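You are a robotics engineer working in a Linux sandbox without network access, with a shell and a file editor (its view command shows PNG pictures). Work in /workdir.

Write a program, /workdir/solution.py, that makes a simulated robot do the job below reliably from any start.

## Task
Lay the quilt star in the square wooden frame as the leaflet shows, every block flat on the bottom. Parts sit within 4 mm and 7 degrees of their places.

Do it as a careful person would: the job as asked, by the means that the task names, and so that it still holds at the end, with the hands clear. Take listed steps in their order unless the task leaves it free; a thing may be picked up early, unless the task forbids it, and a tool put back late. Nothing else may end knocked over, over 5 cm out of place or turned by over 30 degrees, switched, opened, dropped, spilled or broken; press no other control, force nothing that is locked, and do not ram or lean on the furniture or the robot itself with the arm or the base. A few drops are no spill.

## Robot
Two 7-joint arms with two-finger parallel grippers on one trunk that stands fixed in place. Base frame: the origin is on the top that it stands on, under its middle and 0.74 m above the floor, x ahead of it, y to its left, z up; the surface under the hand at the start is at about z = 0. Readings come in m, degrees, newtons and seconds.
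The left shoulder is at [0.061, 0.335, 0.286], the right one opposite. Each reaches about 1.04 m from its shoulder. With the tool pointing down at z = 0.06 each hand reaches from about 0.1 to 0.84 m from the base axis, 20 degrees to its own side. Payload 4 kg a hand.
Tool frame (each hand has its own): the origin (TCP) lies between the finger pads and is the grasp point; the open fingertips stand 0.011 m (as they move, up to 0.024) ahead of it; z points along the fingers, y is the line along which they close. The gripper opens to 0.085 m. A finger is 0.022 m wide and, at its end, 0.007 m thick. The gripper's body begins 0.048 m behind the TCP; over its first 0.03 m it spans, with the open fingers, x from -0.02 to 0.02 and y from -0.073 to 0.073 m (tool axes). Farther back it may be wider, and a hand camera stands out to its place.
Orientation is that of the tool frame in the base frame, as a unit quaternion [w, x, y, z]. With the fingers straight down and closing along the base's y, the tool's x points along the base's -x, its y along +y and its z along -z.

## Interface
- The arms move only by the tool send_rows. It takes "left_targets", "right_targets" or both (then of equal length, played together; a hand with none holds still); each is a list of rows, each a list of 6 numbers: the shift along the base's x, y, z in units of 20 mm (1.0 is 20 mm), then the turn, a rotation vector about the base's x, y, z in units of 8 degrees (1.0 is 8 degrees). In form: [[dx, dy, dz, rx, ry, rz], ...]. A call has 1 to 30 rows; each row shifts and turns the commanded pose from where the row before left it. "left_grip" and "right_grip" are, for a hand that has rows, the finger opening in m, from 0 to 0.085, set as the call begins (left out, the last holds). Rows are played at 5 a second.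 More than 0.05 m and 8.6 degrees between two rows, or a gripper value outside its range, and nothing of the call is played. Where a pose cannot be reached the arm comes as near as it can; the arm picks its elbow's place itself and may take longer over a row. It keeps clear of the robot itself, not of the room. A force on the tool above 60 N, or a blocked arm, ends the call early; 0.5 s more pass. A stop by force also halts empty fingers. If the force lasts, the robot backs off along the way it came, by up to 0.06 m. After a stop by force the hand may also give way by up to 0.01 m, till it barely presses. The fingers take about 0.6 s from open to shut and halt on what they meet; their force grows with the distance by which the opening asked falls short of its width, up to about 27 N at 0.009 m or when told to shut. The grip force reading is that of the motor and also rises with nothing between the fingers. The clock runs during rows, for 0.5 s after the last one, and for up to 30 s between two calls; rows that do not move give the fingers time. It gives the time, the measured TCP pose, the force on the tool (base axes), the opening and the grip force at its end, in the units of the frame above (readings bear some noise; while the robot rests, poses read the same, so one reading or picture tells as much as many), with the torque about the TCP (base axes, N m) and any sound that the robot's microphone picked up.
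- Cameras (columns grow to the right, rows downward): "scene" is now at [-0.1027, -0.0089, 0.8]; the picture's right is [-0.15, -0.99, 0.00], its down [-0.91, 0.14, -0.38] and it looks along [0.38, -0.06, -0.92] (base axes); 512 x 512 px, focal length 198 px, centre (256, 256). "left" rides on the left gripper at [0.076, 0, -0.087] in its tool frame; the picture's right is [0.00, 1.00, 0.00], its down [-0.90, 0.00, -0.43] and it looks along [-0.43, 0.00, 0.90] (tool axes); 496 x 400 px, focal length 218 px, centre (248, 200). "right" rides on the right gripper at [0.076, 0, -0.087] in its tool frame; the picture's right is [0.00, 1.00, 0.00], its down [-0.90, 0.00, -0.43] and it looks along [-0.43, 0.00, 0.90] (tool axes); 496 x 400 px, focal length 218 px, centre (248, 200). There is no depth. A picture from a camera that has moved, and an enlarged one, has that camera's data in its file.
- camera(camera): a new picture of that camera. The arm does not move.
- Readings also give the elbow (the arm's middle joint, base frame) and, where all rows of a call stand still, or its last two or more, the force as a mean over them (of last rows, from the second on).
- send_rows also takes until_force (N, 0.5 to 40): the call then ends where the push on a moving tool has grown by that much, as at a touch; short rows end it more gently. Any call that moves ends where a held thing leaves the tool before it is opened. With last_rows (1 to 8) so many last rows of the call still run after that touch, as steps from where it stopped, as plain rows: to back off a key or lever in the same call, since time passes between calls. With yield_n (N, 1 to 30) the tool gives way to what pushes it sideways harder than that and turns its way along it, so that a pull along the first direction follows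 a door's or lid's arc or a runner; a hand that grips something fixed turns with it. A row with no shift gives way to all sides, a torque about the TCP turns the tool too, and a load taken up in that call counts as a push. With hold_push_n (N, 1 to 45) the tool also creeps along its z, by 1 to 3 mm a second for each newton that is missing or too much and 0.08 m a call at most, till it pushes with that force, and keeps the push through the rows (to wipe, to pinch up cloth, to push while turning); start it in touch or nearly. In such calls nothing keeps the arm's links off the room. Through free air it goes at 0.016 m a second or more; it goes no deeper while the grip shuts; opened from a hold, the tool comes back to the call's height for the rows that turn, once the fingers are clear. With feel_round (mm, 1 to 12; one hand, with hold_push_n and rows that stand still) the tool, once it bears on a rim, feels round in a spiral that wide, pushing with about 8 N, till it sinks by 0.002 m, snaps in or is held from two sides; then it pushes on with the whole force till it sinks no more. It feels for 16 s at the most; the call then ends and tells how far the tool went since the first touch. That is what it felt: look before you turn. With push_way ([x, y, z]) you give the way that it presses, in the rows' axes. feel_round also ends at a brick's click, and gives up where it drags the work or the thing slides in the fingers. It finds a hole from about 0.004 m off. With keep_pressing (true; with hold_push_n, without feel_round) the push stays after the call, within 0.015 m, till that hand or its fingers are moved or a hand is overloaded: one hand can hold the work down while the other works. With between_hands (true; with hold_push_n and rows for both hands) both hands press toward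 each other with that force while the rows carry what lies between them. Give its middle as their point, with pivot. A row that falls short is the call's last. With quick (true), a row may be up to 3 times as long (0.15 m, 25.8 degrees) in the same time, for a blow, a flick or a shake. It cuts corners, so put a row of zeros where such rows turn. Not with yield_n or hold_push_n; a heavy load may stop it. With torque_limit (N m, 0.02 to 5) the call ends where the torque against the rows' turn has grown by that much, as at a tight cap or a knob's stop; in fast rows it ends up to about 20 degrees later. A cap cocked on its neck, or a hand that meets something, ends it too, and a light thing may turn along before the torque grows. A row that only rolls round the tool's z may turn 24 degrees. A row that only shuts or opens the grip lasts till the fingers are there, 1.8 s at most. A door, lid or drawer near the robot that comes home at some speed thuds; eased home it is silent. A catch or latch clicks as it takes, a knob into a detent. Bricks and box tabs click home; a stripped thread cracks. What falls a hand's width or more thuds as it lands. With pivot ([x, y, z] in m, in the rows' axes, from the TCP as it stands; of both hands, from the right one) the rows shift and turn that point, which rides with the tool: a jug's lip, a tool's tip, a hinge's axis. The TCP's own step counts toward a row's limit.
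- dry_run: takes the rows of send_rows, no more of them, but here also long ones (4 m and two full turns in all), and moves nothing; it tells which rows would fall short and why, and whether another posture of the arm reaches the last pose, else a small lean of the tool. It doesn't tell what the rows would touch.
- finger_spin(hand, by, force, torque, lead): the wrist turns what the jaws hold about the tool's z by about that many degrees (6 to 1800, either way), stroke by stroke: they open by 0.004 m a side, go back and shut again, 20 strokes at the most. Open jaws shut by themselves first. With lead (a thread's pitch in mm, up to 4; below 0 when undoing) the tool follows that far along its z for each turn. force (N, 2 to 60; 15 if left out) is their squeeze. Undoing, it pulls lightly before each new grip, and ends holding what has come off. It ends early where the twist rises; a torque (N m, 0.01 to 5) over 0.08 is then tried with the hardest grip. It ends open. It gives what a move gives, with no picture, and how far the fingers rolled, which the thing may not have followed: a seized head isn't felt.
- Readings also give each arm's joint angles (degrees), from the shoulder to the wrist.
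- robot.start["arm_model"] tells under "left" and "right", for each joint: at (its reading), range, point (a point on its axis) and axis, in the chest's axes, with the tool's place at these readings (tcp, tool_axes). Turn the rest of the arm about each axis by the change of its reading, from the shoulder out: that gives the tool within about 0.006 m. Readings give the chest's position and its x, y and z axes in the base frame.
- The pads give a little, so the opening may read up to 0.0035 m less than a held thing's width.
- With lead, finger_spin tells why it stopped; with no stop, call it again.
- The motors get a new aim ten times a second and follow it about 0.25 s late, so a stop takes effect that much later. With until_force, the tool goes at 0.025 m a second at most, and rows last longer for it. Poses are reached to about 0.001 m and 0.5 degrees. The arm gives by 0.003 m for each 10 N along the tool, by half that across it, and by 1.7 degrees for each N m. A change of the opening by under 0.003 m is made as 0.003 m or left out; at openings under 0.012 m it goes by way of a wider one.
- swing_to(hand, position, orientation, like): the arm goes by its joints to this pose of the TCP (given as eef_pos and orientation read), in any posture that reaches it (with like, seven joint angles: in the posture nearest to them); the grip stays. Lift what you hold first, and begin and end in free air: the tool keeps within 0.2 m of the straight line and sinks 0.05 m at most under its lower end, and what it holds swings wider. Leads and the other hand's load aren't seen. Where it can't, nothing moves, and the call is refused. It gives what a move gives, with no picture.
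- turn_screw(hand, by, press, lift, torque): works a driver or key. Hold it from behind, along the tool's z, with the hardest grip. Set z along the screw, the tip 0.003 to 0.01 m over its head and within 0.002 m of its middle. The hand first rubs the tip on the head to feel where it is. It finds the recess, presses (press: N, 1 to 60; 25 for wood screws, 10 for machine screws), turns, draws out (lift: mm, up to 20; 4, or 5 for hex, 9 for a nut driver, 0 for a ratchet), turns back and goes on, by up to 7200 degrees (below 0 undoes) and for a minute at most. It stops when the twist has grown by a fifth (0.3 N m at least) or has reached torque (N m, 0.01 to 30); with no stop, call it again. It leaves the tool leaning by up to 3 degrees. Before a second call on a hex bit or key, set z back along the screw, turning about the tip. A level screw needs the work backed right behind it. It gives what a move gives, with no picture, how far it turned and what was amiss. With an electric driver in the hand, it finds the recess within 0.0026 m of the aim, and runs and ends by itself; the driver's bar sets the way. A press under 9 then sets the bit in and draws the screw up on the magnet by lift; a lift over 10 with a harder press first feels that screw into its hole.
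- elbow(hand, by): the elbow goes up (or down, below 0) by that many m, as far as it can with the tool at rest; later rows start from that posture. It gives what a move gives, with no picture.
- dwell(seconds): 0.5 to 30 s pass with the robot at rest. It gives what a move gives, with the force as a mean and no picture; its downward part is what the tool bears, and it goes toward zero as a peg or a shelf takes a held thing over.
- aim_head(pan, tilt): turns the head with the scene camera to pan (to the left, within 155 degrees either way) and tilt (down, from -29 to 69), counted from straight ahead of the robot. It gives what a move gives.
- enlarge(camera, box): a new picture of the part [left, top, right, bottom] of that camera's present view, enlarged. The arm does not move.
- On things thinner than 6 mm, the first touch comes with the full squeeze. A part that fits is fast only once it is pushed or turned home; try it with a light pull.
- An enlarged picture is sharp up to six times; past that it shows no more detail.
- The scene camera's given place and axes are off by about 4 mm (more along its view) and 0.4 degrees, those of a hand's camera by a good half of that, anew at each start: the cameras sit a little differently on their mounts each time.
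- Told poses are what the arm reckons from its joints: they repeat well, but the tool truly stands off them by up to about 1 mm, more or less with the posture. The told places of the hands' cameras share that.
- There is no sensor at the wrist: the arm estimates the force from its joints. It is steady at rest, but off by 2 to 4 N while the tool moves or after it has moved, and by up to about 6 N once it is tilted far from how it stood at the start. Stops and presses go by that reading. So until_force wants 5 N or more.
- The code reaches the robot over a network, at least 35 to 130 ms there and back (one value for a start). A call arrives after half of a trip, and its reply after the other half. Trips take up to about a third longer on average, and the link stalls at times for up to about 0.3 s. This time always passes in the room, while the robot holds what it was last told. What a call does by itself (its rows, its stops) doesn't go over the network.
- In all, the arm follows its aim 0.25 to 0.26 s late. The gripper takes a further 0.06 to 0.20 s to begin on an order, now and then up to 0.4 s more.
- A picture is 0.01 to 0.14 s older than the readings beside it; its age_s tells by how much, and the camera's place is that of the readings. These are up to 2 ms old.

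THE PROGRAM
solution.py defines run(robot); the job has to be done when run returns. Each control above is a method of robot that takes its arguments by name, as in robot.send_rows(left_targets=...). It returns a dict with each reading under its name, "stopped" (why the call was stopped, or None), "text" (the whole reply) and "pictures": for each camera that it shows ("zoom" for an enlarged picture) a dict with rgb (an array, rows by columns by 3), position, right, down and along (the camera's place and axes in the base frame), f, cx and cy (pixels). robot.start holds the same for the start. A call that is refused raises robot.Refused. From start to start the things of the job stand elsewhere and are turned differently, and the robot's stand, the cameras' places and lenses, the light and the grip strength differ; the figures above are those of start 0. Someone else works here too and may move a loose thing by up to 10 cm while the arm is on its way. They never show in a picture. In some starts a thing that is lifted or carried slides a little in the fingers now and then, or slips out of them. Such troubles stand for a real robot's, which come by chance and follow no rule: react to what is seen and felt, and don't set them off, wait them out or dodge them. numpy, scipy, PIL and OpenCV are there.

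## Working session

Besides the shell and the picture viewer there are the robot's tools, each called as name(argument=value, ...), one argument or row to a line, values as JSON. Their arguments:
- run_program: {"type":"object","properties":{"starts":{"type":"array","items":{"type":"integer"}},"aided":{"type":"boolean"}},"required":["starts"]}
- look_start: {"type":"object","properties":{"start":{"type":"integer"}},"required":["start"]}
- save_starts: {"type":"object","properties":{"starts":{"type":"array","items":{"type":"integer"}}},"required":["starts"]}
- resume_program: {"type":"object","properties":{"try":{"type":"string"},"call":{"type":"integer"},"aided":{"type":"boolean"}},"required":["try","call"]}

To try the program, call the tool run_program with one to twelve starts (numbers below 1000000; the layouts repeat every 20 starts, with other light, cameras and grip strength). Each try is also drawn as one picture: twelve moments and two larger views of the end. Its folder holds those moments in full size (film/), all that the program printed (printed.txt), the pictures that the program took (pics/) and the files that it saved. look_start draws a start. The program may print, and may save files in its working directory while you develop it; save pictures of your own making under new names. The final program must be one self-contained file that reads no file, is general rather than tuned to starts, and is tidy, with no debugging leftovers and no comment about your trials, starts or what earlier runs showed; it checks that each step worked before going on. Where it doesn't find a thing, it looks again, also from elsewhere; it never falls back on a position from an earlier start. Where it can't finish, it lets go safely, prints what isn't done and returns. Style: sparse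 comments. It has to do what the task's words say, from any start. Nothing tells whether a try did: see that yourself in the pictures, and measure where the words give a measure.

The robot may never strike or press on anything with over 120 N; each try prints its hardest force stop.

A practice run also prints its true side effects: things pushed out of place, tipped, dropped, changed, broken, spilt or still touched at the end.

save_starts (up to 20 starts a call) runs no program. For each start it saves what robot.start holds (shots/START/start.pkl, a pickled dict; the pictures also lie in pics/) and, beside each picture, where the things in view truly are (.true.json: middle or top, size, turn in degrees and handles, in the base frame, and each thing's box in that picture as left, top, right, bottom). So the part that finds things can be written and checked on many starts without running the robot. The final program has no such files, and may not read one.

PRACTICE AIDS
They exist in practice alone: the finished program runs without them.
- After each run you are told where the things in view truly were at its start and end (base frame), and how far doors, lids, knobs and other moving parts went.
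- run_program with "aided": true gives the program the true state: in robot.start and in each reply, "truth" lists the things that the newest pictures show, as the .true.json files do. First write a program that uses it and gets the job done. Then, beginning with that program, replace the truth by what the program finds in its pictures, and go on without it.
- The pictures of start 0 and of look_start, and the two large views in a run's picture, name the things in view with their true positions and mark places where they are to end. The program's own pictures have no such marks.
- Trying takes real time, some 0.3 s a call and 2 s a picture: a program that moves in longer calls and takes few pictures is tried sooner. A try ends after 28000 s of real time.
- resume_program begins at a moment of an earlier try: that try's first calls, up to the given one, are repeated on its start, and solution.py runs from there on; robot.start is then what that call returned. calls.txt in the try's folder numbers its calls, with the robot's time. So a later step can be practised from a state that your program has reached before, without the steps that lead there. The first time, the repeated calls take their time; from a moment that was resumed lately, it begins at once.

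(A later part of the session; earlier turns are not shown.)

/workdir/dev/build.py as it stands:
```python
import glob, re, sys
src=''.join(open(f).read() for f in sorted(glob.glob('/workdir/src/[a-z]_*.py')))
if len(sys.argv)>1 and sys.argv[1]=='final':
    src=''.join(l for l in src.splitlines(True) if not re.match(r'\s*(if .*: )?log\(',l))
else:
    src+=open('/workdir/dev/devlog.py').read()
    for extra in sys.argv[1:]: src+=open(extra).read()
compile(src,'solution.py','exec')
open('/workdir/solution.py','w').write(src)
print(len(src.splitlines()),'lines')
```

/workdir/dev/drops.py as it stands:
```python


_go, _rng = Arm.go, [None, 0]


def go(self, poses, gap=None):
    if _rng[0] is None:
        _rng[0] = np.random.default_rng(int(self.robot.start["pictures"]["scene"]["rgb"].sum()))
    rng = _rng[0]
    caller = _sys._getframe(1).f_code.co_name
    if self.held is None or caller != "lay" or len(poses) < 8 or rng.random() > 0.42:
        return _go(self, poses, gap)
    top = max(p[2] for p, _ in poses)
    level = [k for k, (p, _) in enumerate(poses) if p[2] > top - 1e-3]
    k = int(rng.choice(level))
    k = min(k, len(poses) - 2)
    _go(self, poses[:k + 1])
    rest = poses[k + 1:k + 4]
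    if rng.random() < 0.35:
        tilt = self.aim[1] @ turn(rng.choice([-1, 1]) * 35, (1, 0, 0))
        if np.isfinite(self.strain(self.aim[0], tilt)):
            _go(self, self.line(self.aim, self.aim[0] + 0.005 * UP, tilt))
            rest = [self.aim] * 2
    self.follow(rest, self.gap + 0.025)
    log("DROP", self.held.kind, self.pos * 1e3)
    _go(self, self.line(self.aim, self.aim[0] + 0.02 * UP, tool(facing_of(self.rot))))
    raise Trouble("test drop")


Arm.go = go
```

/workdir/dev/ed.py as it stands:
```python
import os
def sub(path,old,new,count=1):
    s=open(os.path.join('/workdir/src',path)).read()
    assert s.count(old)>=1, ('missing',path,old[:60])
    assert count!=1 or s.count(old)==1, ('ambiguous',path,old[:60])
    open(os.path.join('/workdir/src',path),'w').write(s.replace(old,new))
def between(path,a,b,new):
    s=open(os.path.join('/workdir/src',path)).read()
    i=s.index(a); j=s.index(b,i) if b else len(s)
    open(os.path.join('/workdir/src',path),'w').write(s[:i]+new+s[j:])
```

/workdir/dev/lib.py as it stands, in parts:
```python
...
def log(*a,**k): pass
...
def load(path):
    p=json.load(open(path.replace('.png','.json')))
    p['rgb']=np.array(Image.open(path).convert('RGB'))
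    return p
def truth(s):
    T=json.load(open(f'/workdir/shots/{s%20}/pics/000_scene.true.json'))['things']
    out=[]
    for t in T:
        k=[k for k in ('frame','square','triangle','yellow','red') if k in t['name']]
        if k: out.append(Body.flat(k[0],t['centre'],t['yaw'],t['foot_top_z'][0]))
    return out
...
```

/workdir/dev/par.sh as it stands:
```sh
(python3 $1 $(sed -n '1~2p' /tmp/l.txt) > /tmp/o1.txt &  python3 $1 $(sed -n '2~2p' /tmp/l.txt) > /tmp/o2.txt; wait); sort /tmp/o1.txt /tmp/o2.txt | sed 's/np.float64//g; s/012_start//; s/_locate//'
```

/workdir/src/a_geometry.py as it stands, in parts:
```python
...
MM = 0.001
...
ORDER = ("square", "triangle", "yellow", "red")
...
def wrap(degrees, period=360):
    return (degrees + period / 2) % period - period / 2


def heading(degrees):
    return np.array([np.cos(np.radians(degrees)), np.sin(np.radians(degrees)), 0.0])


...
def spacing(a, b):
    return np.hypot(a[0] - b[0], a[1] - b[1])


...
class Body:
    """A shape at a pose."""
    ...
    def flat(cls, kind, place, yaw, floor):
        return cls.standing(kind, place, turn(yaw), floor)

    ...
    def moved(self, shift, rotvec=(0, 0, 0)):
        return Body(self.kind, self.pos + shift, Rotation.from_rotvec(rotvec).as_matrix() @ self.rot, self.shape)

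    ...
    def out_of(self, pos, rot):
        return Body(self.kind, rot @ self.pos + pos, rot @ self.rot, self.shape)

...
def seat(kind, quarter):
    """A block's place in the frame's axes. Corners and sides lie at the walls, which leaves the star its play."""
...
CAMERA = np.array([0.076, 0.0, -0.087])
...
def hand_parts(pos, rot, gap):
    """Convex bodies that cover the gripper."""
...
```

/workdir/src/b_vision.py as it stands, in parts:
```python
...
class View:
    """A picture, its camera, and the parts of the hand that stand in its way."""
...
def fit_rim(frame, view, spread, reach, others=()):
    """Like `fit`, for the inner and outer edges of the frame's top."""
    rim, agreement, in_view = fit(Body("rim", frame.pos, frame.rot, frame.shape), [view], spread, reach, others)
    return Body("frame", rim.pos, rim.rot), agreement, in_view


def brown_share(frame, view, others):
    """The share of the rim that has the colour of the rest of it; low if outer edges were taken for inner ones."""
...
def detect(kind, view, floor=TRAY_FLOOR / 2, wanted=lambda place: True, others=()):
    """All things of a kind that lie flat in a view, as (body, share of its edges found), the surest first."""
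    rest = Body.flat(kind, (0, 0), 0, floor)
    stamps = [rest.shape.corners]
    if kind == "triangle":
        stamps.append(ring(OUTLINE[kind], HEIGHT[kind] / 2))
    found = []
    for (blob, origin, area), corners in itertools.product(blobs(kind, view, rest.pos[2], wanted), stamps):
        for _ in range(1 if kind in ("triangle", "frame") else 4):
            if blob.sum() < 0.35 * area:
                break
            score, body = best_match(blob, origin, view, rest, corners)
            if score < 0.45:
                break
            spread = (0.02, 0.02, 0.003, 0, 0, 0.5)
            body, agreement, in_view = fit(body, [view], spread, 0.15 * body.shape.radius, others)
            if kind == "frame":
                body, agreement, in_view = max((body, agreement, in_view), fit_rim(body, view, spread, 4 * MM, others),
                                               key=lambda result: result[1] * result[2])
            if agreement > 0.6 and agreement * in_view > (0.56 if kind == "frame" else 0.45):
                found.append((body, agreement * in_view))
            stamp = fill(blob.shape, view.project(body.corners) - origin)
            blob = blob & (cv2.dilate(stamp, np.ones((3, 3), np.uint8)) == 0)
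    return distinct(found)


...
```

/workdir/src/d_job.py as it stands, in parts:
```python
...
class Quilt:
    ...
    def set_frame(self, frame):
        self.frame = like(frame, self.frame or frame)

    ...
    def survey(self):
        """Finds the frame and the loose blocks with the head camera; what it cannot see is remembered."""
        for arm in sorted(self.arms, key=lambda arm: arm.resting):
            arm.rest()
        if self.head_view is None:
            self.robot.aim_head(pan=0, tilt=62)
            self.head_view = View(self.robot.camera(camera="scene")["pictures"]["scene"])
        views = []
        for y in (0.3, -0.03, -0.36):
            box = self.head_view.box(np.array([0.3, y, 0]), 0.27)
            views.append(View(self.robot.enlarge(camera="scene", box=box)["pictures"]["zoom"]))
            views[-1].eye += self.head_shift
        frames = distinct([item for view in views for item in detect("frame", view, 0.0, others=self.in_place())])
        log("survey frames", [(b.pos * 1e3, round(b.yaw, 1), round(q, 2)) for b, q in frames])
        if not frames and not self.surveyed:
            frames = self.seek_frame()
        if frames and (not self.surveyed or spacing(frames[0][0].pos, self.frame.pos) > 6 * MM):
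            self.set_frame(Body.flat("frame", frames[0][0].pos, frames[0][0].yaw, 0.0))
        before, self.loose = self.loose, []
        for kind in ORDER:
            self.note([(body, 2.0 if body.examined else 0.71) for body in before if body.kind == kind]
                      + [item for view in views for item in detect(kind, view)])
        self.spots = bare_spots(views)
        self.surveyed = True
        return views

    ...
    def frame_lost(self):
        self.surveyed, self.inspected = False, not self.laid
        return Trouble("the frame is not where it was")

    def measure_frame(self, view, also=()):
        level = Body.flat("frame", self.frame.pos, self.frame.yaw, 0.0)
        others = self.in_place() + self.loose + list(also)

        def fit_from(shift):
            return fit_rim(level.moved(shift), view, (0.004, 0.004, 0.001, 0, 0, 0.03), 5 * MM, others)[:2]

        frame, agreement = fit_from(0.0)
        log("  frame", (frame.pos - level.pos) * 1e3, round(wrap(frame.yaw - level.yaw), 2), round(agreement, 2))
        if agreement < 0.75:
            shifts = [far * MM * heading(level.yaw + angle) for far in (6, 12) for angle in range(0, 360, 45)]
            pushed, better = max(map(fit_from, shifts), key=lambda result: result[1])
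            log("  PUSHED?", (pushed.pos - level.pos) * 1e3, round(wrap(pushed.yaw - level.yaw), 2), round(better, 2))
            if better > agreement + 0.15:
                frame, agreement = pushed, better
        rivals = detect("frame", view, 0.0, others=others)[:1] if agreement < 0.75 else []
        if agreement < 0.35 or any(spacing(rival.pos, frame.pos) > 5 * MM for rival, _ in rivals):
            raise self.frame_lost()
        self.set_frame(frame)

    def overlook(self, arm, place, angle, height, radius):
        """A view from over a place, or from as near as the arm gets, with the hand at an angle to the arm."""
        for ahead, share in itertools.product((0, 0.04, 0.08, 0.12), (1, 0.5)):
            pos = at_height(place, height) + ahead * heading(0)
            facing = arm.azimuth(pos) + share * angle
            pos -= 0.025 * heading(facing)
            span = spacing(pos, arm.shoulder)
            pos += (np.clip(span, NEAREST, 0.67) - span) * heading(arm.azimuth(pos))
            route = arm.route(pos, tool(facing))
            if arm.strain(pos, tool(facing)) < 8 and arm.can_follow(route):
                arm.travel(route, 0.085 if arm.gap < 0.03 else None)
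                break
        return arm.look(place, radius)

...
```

```bash
cd /workdir && sed -i "s/np.percentile(scores, 60) - 0\.[0-9]*/np.percentile(scores, 60) - 0.45/" src/b_vision.py && python3 - <<'E'
import sys; sys.path.insert(0,'dev')
from ed import *
between('d_job.py','        def fit_from(shift):','    def overlook','''        def fit_from(start):
            frame, agreement, _ = fit_rim(start, view, (0.004, 0.004, 0.001, 0, 0, 0.03), 5 * MM, others)
            return frame, agreement * brown_share(frame, view, others)

        frame, agreement = fit_from(level)
        log("  frame", (frame.pos - level.pos) * 1e3, round(wrap(frame.yaw - level.yaw), 2), round(agreement, 2))
        if agreement < 0.75:
            starts = [level.moved(far * MM * heading(level.yaw + angle))
                      for far in (7, 14, 21) for angle in range(0, 360, 45)]
            starts += [Body.flat("frame", body.pos, body.yaw, 0.0) for body, _ in detect("frame", view, 0.0)]
            pushed, better = max(map(fit_from, starts), key=lambda result: result[1])
            log("  PUSHED?", (pushed.pos - level.pos) * 1e3, round(wrap(pushed.yaw - level.yaw), 2), round(better, 2))
            if better > agreement + 0.15:
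                frame, agreement = pushed, better
        if agreement < 0.35 or spacing(frame.pos, level.pos) > 25 * MM:
            self.frame_lost()
        self.set_frame(frame)

'''.replace('            self.frame_lost()','            raise self.frame_lost()'))
sub('b_vision.py','''                found.append((body, agreement * in_view))
''','''                found.append((body, agreement * in_view * (brown_share(body, view, others) if kind == "frame" else 1)))
''')
sub('d_job.py','''            self.set_frame(Body.flat("frame", frames[0][0].pos, frames[0][0].yaw, 0.0))
''','''            self.set_frame(Body.flat("frame", frames[0][0].pos, frames[0][0].yaw, 0.0))
            self.inspected = not self.laid
''')
E
cat > dev/t12.py <<'E'
import sys,time; sys.path.insert(0,'/workdir/dev')
from lib import *
class R: pass
R.start=pickle.load(open('/workdir/shots/11/start.pkl','rb'))
rng=np.random.default_rng(0)
for d in sys.argv[1:]:
    s=int(d.split('start')[1]); T=[b for b in truth(s) if b.kind=='frame'][0]
    fs=sorted(glob.glob(d+'/pics/*.png'), key=lambda f:int(os.path.basename(f).split('_')[0]))
    seats={(k,q):seat(k,q) for k in ORDER for q in range(4)}
    laid=[b.out_of(T.pos,T.rot) for b in seats.values()]
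    out=[]
    for f in fs[10:170:3]:
        p=load(f); v=View(p)
        if v.eye[2]>0.6 or v.focal>420: continue
        Rr=v.axes@np.array([[0,1,0],[-.9,0,-.43],[-.43,0,.9]]); v.screens=hand_parts(v.eye-Rr@CAMERA,Rr,0.045)
        fr,a,iv=fit_rim(T,v,(0.02,0.02,0.003,0,0,0.05),10*MM,laid)
        fr,a,iv=fit_rim(fr,v,(0.02,0.02,0.003,0,0,0.05),4*MM,laid)
        if a<0.6 or iv<0.25 or spacing(fr.pos,T.pos)>0.008 or spacing(v.eye,T.pos)>0.16: continue
        row=''
        for shift in (0,10,21):
            q=Quilt(R); q.laid=dict(seats); q.frame=fr.moved(shift*MM*heading(fr.yaw+90*rng.integers(4)))
            try: q.measure_frame(v); e=spacing(q.frame.pos,fr.pos); row+='.' if e<0.002 else 'W'
            except Trouble: row+='t'
        out.append(row)
        if len(out)>=8: break
    print(d[5:],*out,flush=True)
E
time bash dev/par.sh dev/t12.py
```

```text
011_start0 ... ... ... ..W ... ...
011_start2 ..W ... ..W ... ... ... ... ...
011_start3 ... ... ... ... ... ... ... ...
011_start4 ... ... ..W ... ... ... ... ...
011_start5 ... ... ... ... W.t W.. WW. ...
011_start7 ... ... ..W .WW ... ...
0 .W. .W. ... ... ... ... ... ...
10 ..W ... ... ... ..W ..W ...
6 ..W .WW ... ... ... ... ..W ...
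7 ... ... ... .W. ... ... .W. ...
8 ... ... ..W ... ... ... ... ...
9 ... ... .W. ...
013_start1
014_start11 ..W ..W ... ... WWW ... ... ...
014_start12 ... ... ... ... ..W ... .W. ...
014_start13 ... ... ..W ... WWW .WW ... ...
014_start14 ... .WW .WW ... .WW .W. .W. .W.
014_start15 ... ... ... ... ... WWW ... ..W
014_start16 ... .W. ... ... ... ... ... ...
015_start17 ... ... .W. ... .W. ... ..W ...
015_start18 ... ... ... ... ... ... ... ...
015_start19 ... ..W ... ..W ... ..W ... ...
real	2m13.267s
user	4m8.707s
sys	0m0.940s
```

```bash
cd /workdir && sed -e "s/row+='.' if e<0.002 else 'W'/row+='.' if e<0.002 else ' [%d: e%.0f refT%.0f newT%.0f a%.2f iv%.2f z%.0f %s]'%(shift,e*1e3,spacing(fr.pos,T.pos)*1e3,spacing(q.frame.pos,T.pos)*1e3,a,iv,v.eye[2]*1e3,os.path.basename(f))/" dev/t12.py > /tmp/t12b.py && printf "runs/011_start5\nruns/014_start11\nruns/014_start13\nruns/014_start15\nruns/014_start14\nruns/012_start10\n" > /tmp/l.txt && bash dev/par.sh /tmp/t12b.py
```

```text
011_start5 ... . [10: e4 refT1 newT5 a0.79 iv0.45 z159 058_left.png]. ... ...  [0: e21 refT1 newT21 a0.74 iv0.42 z157 129_right.png] [10: e7 refT1 newT7 a0.74 iv0.42 z157 129_right.png].  [0: e21 refT1 newT21 a0.68 iv0.44 z157 152_right.png] [10: e7 refT1 newT7 a0.68 iv0.44 z157 152_right.png].  [0: e21 refT1 newT21 a0.72 iv0.43 z158 175_right.png].t . [10: e11 refT1 newT12 a0.83 iv0.48 z244 250_zoom.png].
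10 .. [21: e21 refT4 newT23 a0.93 iv0.72 z247 045_zoom.png] .. [21: e21 refT4 newT23 a0.93 iv0.31 z237 108_zoom.png] ... ... . [10: e31 refT2 newT31 a0.97 iv0.54 z247 175_zoom.png] [21: e42 refT2 newT42 a0.97 iv0.54 z247 175_zoom.png] .. [21: e3 refT1 newT3 a0.99 iv0.52 z286 183_zoom.png] ...
014_start11 ... .. [21: e21 refT3 newT24 a0.83 iv0.44 z158 113_left.png] ... ...  [0: e4 refT3 newT1 a0.73 iv0.44 z157 178_right.png] [10: e7 refT3 newT5 a0.73 iv0.44 z157 178_right.png] [21: e3 refT3 newT0 a0.73 iv0.44 z157 178_right.png] ... ... .. [21: e42 refT5 newT47 a0.99 iv0.49 z247 386_zoom.png]
014_start13 .. [21: e21 refT2 newT21 a0.98 iv0.52 z248 048_zoom.png] ... ... ...  [0: e2 refT3 newT1 a0.87 iv0.60 z160 180_right.png]. [21: e2 refT3 newT1 a0.87 iv0.60 z160 180_right.png] . [10: e2 refT3 newT3 a0.96 iv0.45 z247 262_zoom.png]. ... ...
014_start14 ... . [10: e13 refT2 newT15 a0.75 iv0.40 z157 217_right.png] [21: e30 refT2 newT29 a0.75 iv0.40 z157 217_right.png] . [10: e21 refT2 newT21 a0.73 iv0.42 z158 249_right.png] [21: e21 refT2 newT21 a0.73 iv0.42 z158 249_right.png] . [10: e21 refT3 newT24 a0.79 iv0.36 z160 514_left.png]. ... . [10: e20 refT2 newT21 a0.87 iv0.35 z157 638_right.png] [21: e20 refT2 newT22 a0.87 iv0.35 z157 638_right.png] ... ...
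014_start15 ... ... ... ... ...  [0: e3 refT3 newT2 a0.98 iv0.31 z157 177_right.png] [10: e3 refT3 newT2 a0.98 iv0.31 z157 177_right.png] [21: e4 refT3 newT3 a0.98 iv0.31 z157 177_right.png] ... .. [21: e42 refT1 newT41 a0.99 iv0.51 z246 273_zoom.png]
```

```bash
cd /workdir && python3 - <<'E'
import sys; sys.path.insert(0,'dev')
from ed import *
between('d_job.py','        def fit_from(start):','    def overlook','''        def fit_from(start):
            frame, agreement, in_view = fit_rim(start, view, (0.004, 0.004, 0.001, 0, 0, 0.03), 5 * MM, others)
            return frame, agreement, agreement * in_view * brown_share(frame, view, others)

        frame, agreement, evidence = fit_from(level)
        log("  frame", (frame.pos - level.pos) * 1e3, round(wrap(frame.yaw - level.yaw), 2), round(agreement, 2), round(evidence, 2))
        if agreement < 0.75:
            starts = [level.moved(far * MM * heading(level.yaw + angle))
                      for far in (7, 14, 21) for angle in range(0, 360, 45)]
            starts += [Body.flat("frame", body.pos, body.yaw, 0.0) for body, _ in detect("frame", view, 0.0)]
            pushed, better, more = max(map(fit_from, starts), key=lambda result: result[2])
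            log("  PUSHED?", (pushed.pos - level.pos) * 1e3, round(wrap(pushed.yaw - level.yaw), 2), round(better, 2), round(more, 2))
            if better > agreement + 0.15 and more > 1.3 * evidence:
                frame, agreement = pushed, better
        if agreement < 0.35 or spacing(frame.pos, level.pos) > 25 * MM:
            raise self.frame_lost()
        self.set_frame(frame)

''')
E
sed -i 's/if len(out)>=8/if len(out)>=12/' /tmp/t12b.py; ls -d runs/011_* runs/012_* runs/014_* runs/015_start1[789] > /tmp/l.txt; time bash dev/par.sh /tmp/t12b.py > /tmp/o.txt; grep -o "\[0:[^]]*\]" /tmp/o.txt; for k in 10 21; do grep -o "\[$k: e[0-9]*" /tmp/o.txt | sed 's/.*e//' | awk '$1>4' | wc -l; done; tr -cd 't' < <(sed 's/\[[^]]*\]//g; s/^[^ ]*//' /tmp/o.txt) | wc -c;  tr -cd '.' < <(sed 's/\[[^]]*\]//g' /tmp/o.txt) | wc -c; grep -o "\[[12][01]:[^]]*\]" /tmp/o.txt | awk '{e=substr($2,2)+0; if(e>4) print}' | awk '{print $1,$2,$5,$6,$7}' | paste - - - -
```

```text
[0: e3 refT2 newT3 a0.84 iv0.41 z190 462_right.png]
[0: e4 refT3 newT1 a0.73 iv0.44 z157 178_right.png]
[0: e2 refT3 newT1 a0.87 iv0.60 z160 180_right.png]
[0: e2 refT3 newT5 a0.91 iv0.38 z234 439_zoom.png]
[0: e3 refT3 newT2 a0.98 iv0.31 z157 177_right.png]
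27
56
2
551
[21: e18 a0.86 iv0.56 z159	[21: e21 a0.96 iv0.53 z247	[10: e14 a0.90 iv0.36 z159	[21: e22 a0.97 iv0.53 z246
[10: e6 a0.84 iv0.41 z190	[21: e6 a0.84 iv0.41 z190	[10: e9 a0.94 iv0.55 z245	[10: e20 a0.70 iv0.52 z175
[21: e23 a0.70 iv0.52 z175	[10: e10 a0.94 iv0.55 z247	[21: e21 a0.99 iv0.53 z246	[21: e22 a1.00 iv0.64 z247
[21: e21 a0.94 iv0.52 z247	[21: e21 a0.80 iv0.46 z160	[10: e7 a0.74 iv0.42 z157	[21: e21 a0.74 iv0.42 z157
[21: e21 a0.68 iv0.44 z157	[10: e7 a0.72 iv0.43 z158	[21: e21 a0.95 iv0.66 z248	[10: e7 a0.68 iv0.52 z158
[21: e22 a0.68 iv0.52 z158	[21: e21 a0.97 iv0.56 z246	[21: e21 a0.97 iv0.53 z246	[10: e10 a1.00 iv0.51 z248
[21: e21 a1.00 iv0.51 z248	[21: e21 a0.92 iv0.27 z235	[21: e21 a0.99 iv0.54 z246	[10: e7 a0.95 iv0.37 z236
[10: e11 a0.93 iv0.72 z247	[10: e10 a0.93 iv0.49 z246	[21: e22 a0.93 iv0.49 z246	[21: e21 a0.95 iv0.31 z236
[21: e21 a0.89 iv0.41 z160	[10: e9 a0.68 iv0.37 z235	[21: e20 a0.84 iv0.61 z168	[21: e21 a0.80 iv0.43 z150
[21: e21 a0.73 iv0.25 z238	[21: e21 a0.81 iv0.54 z246	[21: e21 a0.68 iv0.39 z235	[10: e10 a0.96 iv0.48 z247
[10: e10 a0.83 iv0.44 z158	[21: e20 a0.73 iv0.44 z157	[21: e21 a0.98 iv0.51 z244	[10: e10 a0.99 iv0.49 z247
[21: e20 a0.68 iv0.55 z236	[21: e21 a0.99 iv0.52 z246	[21: e21 a0.75 iv0.45 z236	[21: e21 a0.72 iv0.50 z235
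[21: e20 a0.96 iv0.28 z236	[21: e21 a0.98 iv0.52 z248	[10: e11 a0.87 iv0.60 z160	[21: e20 a0.87 iv0.60 z160
[21: e21 a0.96 iv0.45 z247	[21: e17 a0.91 iv0.38 z234	[21: e22 a0.97 iv0.54 z246	[21: e22 a0.87 iv0.52 z237
[10: e13 a0.75 iv0.40 z157	[21: e22 a0.75 iv0.40 z157	[10: e8 a0.73 iv0.42 z158	[10: e8 a0.79 iv0.36 z160
[21: e20 a0.79 iv0.36 z160	[21: e21 a0.71 iv0.46 z235	[10: e20 a0.87 iv0.35 z157	[21: e21 a0.87 iv0.35 z157
[21: e22 a0.76 iv0.42 z157	[10: e10 a0.72 iv0.47 z157	[21: e21 a0.72 iv0.47 z157	[21: e21 a0.94 iv0.62 z248
[10: e5 a0.98 iv0.31 z157	[21: e22 a0.98 iv0.31 z157	[21: e20 a0.97 iv0.51 z247	[21: e21 a0.98 iv0.51 z247
[10: e5 a0.71 iv0.52 z235	[21: e21 a0.99 iv0.45 z245	[21: e21 a0.92 iv0.27 z237	[21: e22 a0.84 iv0.54 z235
[10: e5 a0.93 iv0.37 z158	[10: e21 a0.81 iv0.55 z160	[21: e20 a0.94 iv0.63 z247	[21: e21 a0.98 iv0.28 z237
[21: e22 a1.00 iv0.30 z150	[10: e11 a0.99 iv0.52 z247	[21: e23 a0.97 iv0.44 z236	
real	3m17.779s
user	4m53.820s
sys	0m1.785s
```

```bash
cd /workdir && python3 dev/build.py dev/drops.py
```

```text
1763 lines
```

run_program(
  starts=[31,34,20,27,25,23],
)

```text
start 31: the program ran to its end; ended at 1359 s after 970 calls; force stops 0; side effects: none; picture: runs/017_start31/film.png
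truly, at the start (base frame, m): square wooden frame middle [0.408, 0.002, 0.011], turned -90.0 degrees; square block middle [0.176, 0.367, 0.009], turned 142.0 degrees; square block middle [0.337, 0.366, 0.015], turned -93.0 degrees; square block middle [0.413, 0.366, 0.015], turned -89.0 degrees; square block middle [0.489, 0.366, 0.015], turned -92.0 degrees; triangle block middle [0.226, -0.345, 0.015], turned 36.0 degrees; triangle block middle [0.288, -0.286, 0.015], turned 89.0 degrees; triangle block middle [0.367, -0.29, 0.015], turned -63.0 degrees; triangle block middle [0.459, -0.319, 0.015], turned -92.0 degrees; yellow diamond block middle [0.244, 0.344, 0.019], turned -80.0 degrees; yellow diamond block middle [0.337, 0.253, 0.019], turned -93.0 degrees; yellow diamond block middle [0.416, 0.226, 0.019], turned 141.0 degrees; yellow diamond block middle [0.489, 0.253, 0.019], turned -92.0 degrees; red diamond block middle [0.231, -0.204, 0.023], turned -88.0 degrees; red diamond block middle [0.311, -0.182, 0.023], turned 96.0 degrees; red diamond block middle [0.383, -0.203, 0.023], turned -89.0 degrees
truly, at the end (base frame, m): square wooden frame middle [0.409, 0.002, 0.011], turned -90.0 degrees; square block middle [0.353, 0.058, 0.023], turned 90.0 degrees; square block middle [0.465, -0.054, 0.023], turned -90.0 degrees; square block middle [0.465, 0.059, 0.023], turned -180.0 degrees; square block middle [0.354, -0.054, 0.023], turned 90.0 degrees; triangle block middle [0.408, 0.065, 0.023], turned -179.0 degrees; triangle block middle [0.472, 0.004, 0.023], turned 90.0 degrees; triangle block middle [0.408, -0.061, 0.023], turned 0.0 degrees; triangle block middle [0.346, 0.003, 0.023], turned -90.0 degrees; yellow diamond block middle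 [0.449, 0.02, 0.027], turned 23.0 degrees; yellow diamond block middle [0.425, -0.039, 0.027], turned -67.0 degrees; yellow diamond block middle [0.369, -0.014, 0.027], turned -157.0 degrees; yellow diamond block middle [0.393, 0.042, 0.027], turned -67.0 degrees; red diamond block middle [0.37, 0.019, 0.031], turned -22.0 degrees; red diamond block middle [0.426, 0.043, 0.031], turned 69.0 degrees; red diamond block middle [0.393, -0.037, 0.031], turned -112.0 degrees
The star is laid.

start 34: the program ran to its end; ended at 2115 s after 1264 calls; force stops 0; side effects: none; picture: runs/017_start34/film.png
truly, at the start (base frame, m): square wooden frame middle [0.363, -0.014, 0.011], turned -83.0 degrees; square block middle [0.226, 0.235, 0.015], turned -65.0 degrees; square block middle [0.287, 0.316, 0.015], turned -93.0 degrees; square block middle [0.363, 0.316, 0.015], turned -89.0 degrees; square block middle [0.439, 0.316, 0.015], turned -92.0 degrees; triangle block middle [0.21, -0.362, 0.015], turned -85.0 degrees; triangle block middle [0.286, -0.358, 0.015], turned -90.0 degrees; triangle block middle [0.362, -0.354, 0.015], turned -86.0 degrees; triangle block middle [0.427, -0.351, 0.015], turned 11.0 degrees; yellow diamond block middle [0.135, 0.13, 0.013], turned -45.0 degrees; yellow diamond block middle [0.293, 0.174, 0.019], turned 0.0 degrees; yellow diamond block middle [0.363, 0.203, 0.019], turned -89.0 degrees; yellow diamond block middle [0.446, 0.187, 0.019], turned 68.0 degrees; red diamond block middle [0.203, -0.245, 0.023], turned -85.0 degrees; red diamond block middle [0.279, -0.241, 0.023], turned -90.0 degrees; red diamond block middle [0.355, -0.237, 0.023], turned -86.0 degrees
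truly, at the end (base frame, m): square wooden frame middle [0.362, -0.011, 0.011], turned -84.0 degrees; square block middle [0.313, -0.072, 0.023], turned -84.0 degrees; square block middle [0.3, 0.039, 0.023], turned -174.0 degrees; square block middle [0.412, 0.051, 0.023], turned -84.0 degrees; square block middle [0.424, -0.06, 0.023], turned -174.0 degrees; triangle block middle [0.37, -0.073, 0.023], turned 6.0 degrees; triangle block middle [0.356, 0.052, 0.023], turned -174.0 degrees; triangle block middle [0.3, -0.018, 0.023], turned -84.0 degrees; triangle block middle [0.425, -0.003, 0.023], turned 96.0 degrees; yellow diamond block middle [0.401, 0.011, 0.027], turned -151.0 degrees; yellow diamond block middle [0.342, 0.028, 0.027], turned 119.0 degrees; yellow diamond block middle [0.325, -0.032, 0.027], turned -151.0 degrees; yellow diamond block middle [0.383, -0.048, 0.027], turned 119.0 degrees; red diamond block middle [0.322, 0.002, 0.031], turned -16.0 degrees; red diamond block middle [0.404, -0.022, 0.031], turned 163.0 degrees; red diamond block middle [0.374, 0.031, 0.031], turned -106.0 degrees
The star is laid.

start 20: the program ran to its end; ended at 2538 s after 1466 calls; force stops 0; side effects: none; picture: runs/017_start20/film.png
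truly, at the start (base frame, m): square wooden frame middle [0.336, -0.088, 0.011], turned 111.0 degrees; square block middle [0.211, 0.266, 0.015], turned -88.0 degrees; square block middle [0.287, 0.266, 0.015], turned -93.0 degrees; square block middle [0.363, 0.266, 0.015], turned -89.0 degrees; square block middle [0.44, 0.252, 0.015], turned -145.0 degrees; triangle block middle [0.199, -0.424, 0.015], turned -89.0 degrees; triangle block middle [0.27, -0.44, 0.015], turned 89.0 degrees; triangle block middle [0.351, -0.428, 0.015], turned -90.0 degrees; triangle block middle [0.427, -0.43, 0.015], turned -93.0 degrees; yellow diamond block middle [0.079, 0.08, 0.013], turned 68.0 degrees; yellow diamond block middle [0.281, 0.133, 0.019], turned 93.0 degrees; yellow diamond block middle [0.366, 0.139, 0.019], turned -101.0 degrees; yellow diamond block middle [0.439, 0.153, 0.019], turned -92.0 degrees; red diamond block middle [0.202, -0.307, 0.023], turned -89.0 degrees; red diamond block middle [0.283, -0.331, 0.023], turned -113.0 degrees; red diamond block middle [0.354, -0.311, 0.023], turned -90.0 degrees
truly, at the end (base frame, m): square wooden frame middle [0.335, -0.088, 0.011], turned 112.0 degrees; square block middle [0.408, -0.119, 0.023], turned -158.0 degrees; square block middle [0.263, -0.057, 0.023], turned -158.0 degrees; square block middle [0.365, -0.016, 0.023], turned -68.0 degrees; square block middle [0.304, -0.161, 0.023], turned 112.0 degrees; triangle block middle [0.313, -0.03, 0.023], turned -159.0 degrees; triangle block middle [0.394, -0.065, 0.023], turned 112.0 degrees; triangle block middle [0.277, -0.111, 0.023], turned 111.0 degrees; triangle block middle [0.359, -0.146, 0.023], turned 22.0 degrees; yellow diamond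 block middle [0.306, -0.057, 0.027], turned 135.0 degrees; yellow diamond block middle [0.365, -0.119, 0.027], turned 134.0 degrees; yellow diamond block middle [0.367, -0.058, 0.027], turned -136.0 degrees; yellow diamond block middle [0.304, -0.119, 0.027], turned -135.0 degrees; red diamond block middle [0.202, -0.307, 0.023], turned -89.0 degrees; red diamond block middle [0.283, -0.331, 0.023], turned -113.0 degrees; red diamond block middle [0.372, -0.372, 0.023], turned -158.0 degrees
Not done. Blocks not in their places: 4 red. Last setback: test drop.

start 27: the program ran to its end; ended at 1789 s after 1196 calls; force stops 0; side effects: none; picture: runs/017_start27/film.png
truly, at the start (base frame, m): square wooden frame middle [0.336, -0.102, 0.011], turned -87.0 degrees; square block middle [0.124, 0.213, 0.009], turned -146.0 degrees; square block middle [0.296, 0.269, 0.015], turned 21.0 degrees; square block middle [0.363, 0.266, 0.015], turned -89.0 degrees; square block middle [0.424, 0.24, 0.015], turned -89.0 degrees; triangle block middle [0.259, -0.431, 0.015], turned -71.0 degrees; triangle block middle [0.331, -0.453, 0.015], turned -137.0 degrees; triangle block middle [0.438, -0.474, 0.015], turned -135.0 degrees; yellow diamond block middle [0.211, 0.153, 0.019], turned -88.0 degrees; yellow diamond block middle [0.287, 0.153, 0.019], turned -93.0 degrees; yellow diamond block middle [0.363, 0.153, 0.019], turned -89.0 degrees; yellow diamond block middle [0.439, 0.153, 0.019], turned -92.0 degrees; red diamond block middle [0.175, -0.38, 0.023], turned -93.0 degrees; red diamond block middle [0.251, -0.338, 0.023], turned -85.0 degrees; red diamond block middle [0.326, -0.305, 0.023], turned -2.0 degrees; red diamond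 block middle [0.421, -0.366, 0.023], turned 75.0 degrees
truly, at the end (base frame, m): square wooden frame middle [0.337, -0.103, 0.011], turned -88.0 degrees; square block middle [0.391, -0.045, 0.023], turned -178.0 degrees; square block middle [0.283, -0.16, 0.023], turned 1.0 degrees; square block middle [0.28, -0.049, 0.023], turned -178.0 degrees; square block middle [0.395, -0.157, 0.023], turned 92.0 degrees; triangle block middle [0.336, -0.04, 0.023], turned -178.0 degrees; triangle block middle [0.339, -0.166, 0.023], turned 2.0 degrees; triangle block middle [0.4, -0.101, 0.023], turned 92.0 degrees; triangle block middle [0.275, -0.106, 0.023], turned -88.0 degrees; yellow diamond block middle [0.378, -0.085, 0.027], turned -155.0 degrees; yellow diamond block middle [0.355, -0.143, 0.027], turned -66.0 degrees; yellow diamond block middle [0.32, -0.063, 0.027], turned -64.0 degrees; yellow diamond block middle [0.298, -0.121, 0.027], turned -156.0 degrees; red diamond block middle [0.378, -0.118, 0.031], turned -21.0 degrees; red diamond block middle [0.3, -0.087, 0.031], turned -19.0 degrees; red diamond block middle [0.353, -0.063, 0.031], turned 71.0 degrees
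The star is laid.

start 25: the program ran to its end; ended at 1594 s after 1024 calls; force stops 0; side effects: none; picture: runs/017_start25/film.png
truly, at the start (base frame, m): square wooden frame middle [0.345, 0.028, 0.011], turned 165.0 degrees; square block middle [0.261, 0.366, 0.015], turned -88.0 degrees; square block middle [0.337, 0.366, 0.015], turned -93.0 degrees; square block middle [0.413, 0.366, 0.015], turned -89.0 degrees; square block middle [0.489, 0.366, 0.015], turned -92.0 degrees; triangle block middle [0.232, -0.313, 0.015], turned -92.0 degrees; triangle block middle [0.308, -0.318, 0.015], turned -97.0 degrees; triangle block middle [0.383, -0.296, 0.015], turned -138.0 degrees; triangle block middle [0.46, -0.327, 0.015], turned -96.0 degrees; yellow diamond block middle [0.169, 0.245, 0.013], turned 103.0 degrees; yellow diamond block middle [0.337, 0.253, 0.019], turned -93.0 degrees; yellow diamond block middle [0.413, 0.253, 0.019], turned -89.0 degrees; yellow diamond block middle [0.489, 0.253, 0.019], turned -92.0 degrees; red diamond block middle [0.24, -0.196, 0.023], turned -92.0 degrees; red diamond block middle [0.316, -0.201, 0.023], turned -97.0 degrees; red diamond block middle [0.391, -0.206, 0.023], turned -93.0 degrees
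truly, at the end (base frame, m): square wooden frame middle [0.345, 0.028, 0.011], turned 164.0 degrees; square block middle [0.384, -0.041, 0.023], turned 164.0 degrees; square block middle [0.276, -0.011, 0.023], turned 164.0 degrees; square block middle [0.306, 0.097, 0.023], turned 164.0 degrees; square block middle [0.414, 0.067, 0.023], turned 75.0 degrees; triangle block middle [0.284, 0.044, 0.023], turned -106.0 degrees; triangle block middle [0.405, 0.011, 0.023], turned -106.0 degrees; triangle block middle [0.363, 0.088, 0.023], turned 164.0 degrees; triangle block middle [0.328, -0.032, 0.023], turned 165.0 degrees; yellow diamond block middle [0.302, 0.022, 0.027], turned 6.0 degrees; yellow diamond block middle [0.351, -0.015, 0.027], turned -84.0 degrees; yellow diamond block middle [0.341, 0.073, 0.027], turned -81.0 degrees; yellow diamond block middle [0.388, 0.033, 0.027], turned 7.0 degrees; red diamond block middle [0.313, 0.054, 0.031], turned -38.0 degrees; red diamond block middle [0.32, -0.005, 0.031], turned 50.0 degrees; red diamond block middle [0.378, 0.002, 0.031], turned 142.0 degrees
The star is laid.

start 23: the program ran to its end; ended at 1991 s after 847 calls; force stops 6, the hardest at 73 N; side effects: none; picture: runs/017_start23/film.png
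truly, at the start (base frame, m): square wooden frame middle [0.418, -0.064, 0.011], turned 93.0 degrees; square block middle [0.172, 0.2, 0.009], turned 130.0 degrees; square block middle [0.255, 0.287, 0.015], turned 105.0 degrees; square block middle [0.413, 0.266, 0.015], turned -89.0 degrees; square block middle [0.489, 0.266, 0.015], turned -92.0 degrees; triangle block middle [0.225, -0.42, 0.015], turned 135.0 degrees; triangle block middle [0.331, -0.369, 0.015], turned -1.0 degrees; triangle block middle [0.396, -0.414, 0.015], turned -95.0 degrees; triangle block middle [0.471, -0.422, 0.015], turned -98.0 degrees; yellow diamond block middle [0.12, 0.084, 0.013], turned -113.0 degrees; yellow diamond block middle [0.337, 0.153, 0.019], turned -93.0 degrees; yellow diamond block middle [0.413, 0.153, 0.019], turned -89.0 degrees; yellow diamond block middle [0.489, 0.153, 0.019], turned -92.0 degrees; red diamond block middle [0.257, -0.282, 0.023], turned -94.0 degrees; red diamond block middle [0.333, -0.29, 0.023], turned -99.0 degrees; red diamond block middle [0.408, -0.297, 0.023], turned -95.0 degrees
truly, at the end (base frame, m): square wooden frame middle [0.419, -0.058, 0.011], turned 93.0 degrees; square block middle [0.368, -0.117, 0.023], turned 94.0 degrees; square block middle [0.36, -0.005, 0.023], turned -176.0 degrees; square block middle [0.472, 0.0, 0.023], turned -176.0 degrees; square block middle [0.478, -0.11, 0.023], turned -87.0 degrees; triangle block middle [0.482, -0.054, 0.023], turned -87.0 degrees; triangle block middle [0.357, -0.062, 0.023], turned 94.0 degrees; triangle block middle [0.424, -0.119, 0.023], turned 4.0 degrees; triangle block middle [0.504, -0.197, 0.011], turned -74.0 degrees; yellow diamond block middle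 [0.12, 0.084, 0.013], turned -113.0 degrees; yellow diamond block middle [0.337, 0.153, 0.019], turned -93.0 degrees; yellow diamond block middle [0.413, 0.153, 0.019], turned -89.0 degrees; yellow diamond block middle [0.489, 0.153, 0.019], turned -92.0 degrees; red diamond block middle [0.257, -0.282, 0.023], turned -94.0 degrees; red diamond block middle [0.333, -0.29, 0.023], turned -99.0 degrees; red diamond block middle [0.408, -0.298, 0.023], turned -94.0 degrees
Not done. Blocks not in their places: 1 triangle, 4 yellow, 4 red. Last setback: a block slipped out.
```

```bash
cd /workdir; grep -n "DROP\|TROUBLE\|^take\|^relocate\|^aside\|blocked" runs/017_start20/log.txt | tail -64 | cut -c1-105
```

```text
1211:take left [180.9 -130.3 10.2] -28 slant 1 cost 0.1 open 0.04183
1265:take right [354.1 -311.6 19.6] 65 slant 0 cost 0.7 open 0.04183
1275:DROP red [356.5 -273.0 113.6]
1277:TROUBLE test drop
1285:relocate red [357.3 -272.7 22.5] [391.3 -271.1 23.3] 87 0.77
1308:take right [391.3 -271.1 23.3] 27 slant 3 cost 1 open 0.043
1315:aside [374.0 -384.0 28.5] 24 tilt 34
1325:relocate red [374.6 -383.3 29.2] [372.4 -370.9 23.2] 5 0.86
1328:take right [439.2 -318.2 19.5] 63 slant 0 cost 0 open 0.04183
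1337:DROP red [336.0 -135.2 96.9]
1339:TROUBLE test drop
1346:relocate red [335.8 -135.2 22.5] [332.8 -130.6 39.7] 30 0.65
1375:relocate yellow [303.2 -116.8 25.6] [302.4 -116.8 22.7] 0 0.91
1380:relocate triangle [397.5 -69.2 21.9] [396.7 -69.4 22.6] 0 0.95
1387:relocate triangle [283.0 -107.3 11.1] [275.9 -106.6 19.1] 2 0.77
1398:take left [332.8 -130.6 39.7] -66 slant 16 cost 2.9 open 0.04183
1405:aside [182.0 -132.0 22.5] 113 tilt 0
1435:relocate yellow [373.0 -119.9 16.8] [366.7 -117.5 25.4] 0 0.82
1442:relocate triangle [362.6 -149.0 12.5] [355.9 -148.5 21.8] 6 0.83
1455:take left [366.7 -117.4 26.5] -30 slant 0 cost 0.8 open 0.04183
1462:aside [158.0 12.0 18.5] 126 tilt 0
1487:blocked by triangle [276.2 -107.6 22.5]
1488:take left [276.2 -107.6 22.5] -24 slant 0 cost 14.7 open 0.05364
1495:aside [110.0 -84.0 14.5] -69 tilt 0
1520:take left [302.4 -116.8 22.7] 248 slant 20 cost 3.3 open 0.04183
1527:aside [302.0 132.0 18.5] 162 tilt 0
1542:take left [356.2 -147.2 22.5] 19 slant 0 cost 0 open 0.04182
1586:take left [396.7 -69.4 22.5] -25 slant 0 cost 14.7 open 0.05364
1593:aside [410.0 132.0 14.5] 111 tilt 0
1609:take left [410.8 131.8 14.4] -69 slant 0 cost 0 open 0.04182
1620:DROP triangle [398.2 -70.3 81.7]
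1622:TROUBLE test drop
1629:relocate triangle [398.3 -69.8 14.5] [403.2 -54.0 35.7] 78 0.59
1652:take right [403.2 -54.0 35.7] 82 slant 12 cost 1.9 open 0.027
1661:TROUBLE the grip missed
1667:relocate triangle [400.8 -54.0 35.7] [400.5 -53.0 35.8] 69 0.74
1690:blocked by yellow [367.5 -59.6 25.7]
1691:take right [367.5 -59.6 25.7] 21 slant 0 cost 0.8 open 0.04183
1700:aside [410.0 132.0 18.5] 43 tilt 0
1726:take right [400.5 -53.0 35.8] 74 slant 21 cost 2.8 open 0.027
1733:aside [374.0 -300.0 26.0] 24 tilt 34
1743:relocate triangle [373.9 -301.4 23.0] [372.1 -288.4 17.7] 10 0.84
1755:take right [372.1 -288.4 17.7] 21 slant 10 cost 1 open 0.04182
1764:TROUBLE the grip missed
1770:relocate triangle [374.8 -288.0 17.7] [370.3 -277.0 14.5] 1 0.84
1773:take right [370.2 -276.9 14.5] 21 slant 0 cost 0 open 0.04182
1809:take left [108.2 -80.7 11.8] -69 slant 0 cost 0.8 open 0.04182
1849:take left [157.1 13.6 13.8] -31 slant 0 cost 0 open 0.04183
1887:take left [412.7 134.4 13.5] 20 slant 0 cost 0 open 0.04183
1896:DROP yellow [383.2 -15.5 99.5]
1898:TROUBLE test drop
1905:relocate yellow [383.4 -15.3 18.5] [385.4 59.4 16.8] 23 0.93
1920:take left [385.4 59.4 16.8] 237 slant 23 cost 10.1 open 0.04183
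1932:TROUBLE the block sits too badly in the fingers
1936:aside [362.0 192.0 18.5] 13 tilt 0
1954:take left [303.3 135.6 14.0] 6 slant 0 cost 0 open 0.04183
1964:DROP yellow [303.4 -100.6 104.4]
1966:TROUBLE test drop
1973:relocate yellow [303.3 -101.3 18.5] [271.2 -99.8 43.5] 2 0.98
1988:take left [271.2 -99.8 43.5] 243 slant 2 cost 0.2 open 0.04183
2029:take left [361.4 193.2 18.5] 36 slant 0 cost 0 open 0.04183
2078:take left [182.7 -128.6 18.8] -89 slant 0 cost 0 open 0.04183
2088:DROP red [183.6 -130.0 110.4]
2090:TROUBLE test drop
```

```bash
cd /workdir && grep -n "DROP\|TROUBLE\|^take\|^relocate\|^aside\|blocked\|over 60\|above" runs/017_start23/log.txt | tail -70 | cut -c1-125
```

```text
772:relocate triangle [424.4 503.4 31.9] [380.9 505.0 23.3] 67 0.47
778:relocate triangle [380.9 505.0 23.3] [402.8 494.8 43.7] 90 0.42
801:TROUBLE a triangle block was not found
831:relocate triangle [498.8 -193.5 15.9] [584.9 -123.3 33.3] 88 0.41
835:relocate triangle [584.9 -123.3 33.3] [604.3 -152.7 8.7] 90 0.6
849:take left [604.3 -152.7 8.7] 181 slant 15 cost 5.8 open 0.027
853:TROUBLE the arm fell short
858:TROUBLE the arm fell short
872:take left [604.3 -152.7 8.7] 1 slant 30 cost 9.2 open 0.027
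875:TROUBLE the arm fell short
878:TROUBLE the arm fell short
882:TROUBLE a block slipped out
895:take right [604.3 -152.7 8.7] 1 slant 30 cost 9.2 open 0.027
898:TROUBLE the arm fell short
901:TROUBLE the arm fell short
905:TROUBLE a block slipped out
918:take right [604.3 -152.7 8.7] 1 slant 15 cost 11.3 open 0.027
921:TROUBLE stopped in row 10 (right hand): the force on the tool passed its limit at 60 N (the readings are from after the s
935:take left [604.3 -152.7 8.7] 1 slant 15 cost 11.6 open 0.027
938:TROUBLE the arm fell short
942:TROUBLE a block slipped out
955:take right [604.3 -152.7 8.7] 1 slant 0 cost 16.6 open 0.027
958:TROUBLE stopped in row 10 (right hand): the force on the tool passed its limit at 62 N (the readings are from after the s
972:take left [604.3 -152.7 8.7] 181 slant 15 cost 20.8 open 0.027
976:TROUBLE the arm fell short
980:TROUBLE a block slipped out
993:take left [604.3 -152.7 8.7] 1 slant 30 cost 24.2 open 0.027
996:TROUBLE the arm fell short
998:TROUBLE a block slipped out
1011:take right [604.3 -152.7 8.7] 1 slant 30 cost 24.2 open 0.027
1014:TROUBLE stopped in row 10 (right hand): the force on the tool passed its limit at 62 N (the readings are from after the 
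1028:take right [604.3 -152.7 8.7] 1 slant 15 cost 24.6 open 0.027
1031:TROUBLE stopped in row 9 (right hand): the force on the tool passed its limit at 73 N (the readings are from after the s
1045:take right [604.3 -152.7 8.7] 1 slant 15 cost 26.3 open 0.027
1048:TROUBLE the arm fell short
1051:TROUBLE the arm fell short
1055:TROUBLE a block slipped out
1068:take left [604.3 -152.7 8.7] 1 slant 15 cost 26.6 open 0.027
1071:TROUBLE the arm fell short
1075:TROUBLE a block slipped out
1088:take right [604.3 -152.7 8.7] 1 slant 0 cost 31.6 open 0.027
1091:TROUBLE the arm fell short
1095:TROUBLE a block slipped out
1108:take left [604.3 -152.7 8.7] 181 slant 15 cost 35.8 open 0.027
1112:TROUBLE the arm fell short
1116:TROUBLE a block slipped out
1129:take left [604.3 -152.7 8.7] 1 slant 30 cost 39.2 open 0.027
1132:TROUBLE stopped in row 25 (left hand): the force on the tool passed its limit at 60 N (the readings are from after the s
1146:take right [604.3 -152.7 8.7] 1 slant 30 cost 39.2 open 0.027
1149:TROUBLE the arm fell short
1151:TROUBLE a block slipped out
1164:take right [604.3 -152.7 8.7] 1 slant 15 cost 39.6 open 0.027
1167:TROUBLE stopped in row 9 (right hand): the force on the tool passed its limit at 70 N (the readings are from after the s
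1181:take right [604.3 -152.7 8.7] 1 slant 15 cost 41.3 open 0.027
1184:TROUBLE the arm fell short
1187:TROUBLE the arm fell short
1191:TROUBLE a block slipped out
1204:take left [604.3 -152.7 8.7] 1 slant 15 cost 41.6 open 0.027
1207:TROUBLE the arm fell short
1211:TROUBLE a block slipped out
1224:take right [604.3 -152.7 8.7] 1 slant 0 cost 46.6 open 0.027
1227:TROUBLE the arm fell short
1231:TROUBLE a block slipped out
1244:take left [604.3 -152.7 8.7] 181 slant 15 cost 50.8 open 0.027
1248:TROUBLE the arm fell short
1253:TROUBLE the arm fell short
1267:take left [604.3 -152.7 8.7] 1 slant 30 cost 54.2 open 0.027
1270:TROUBLE the arm fell short
1273:TROUBLE the arm fell short
1277:TROUBLE a block slipped out
```

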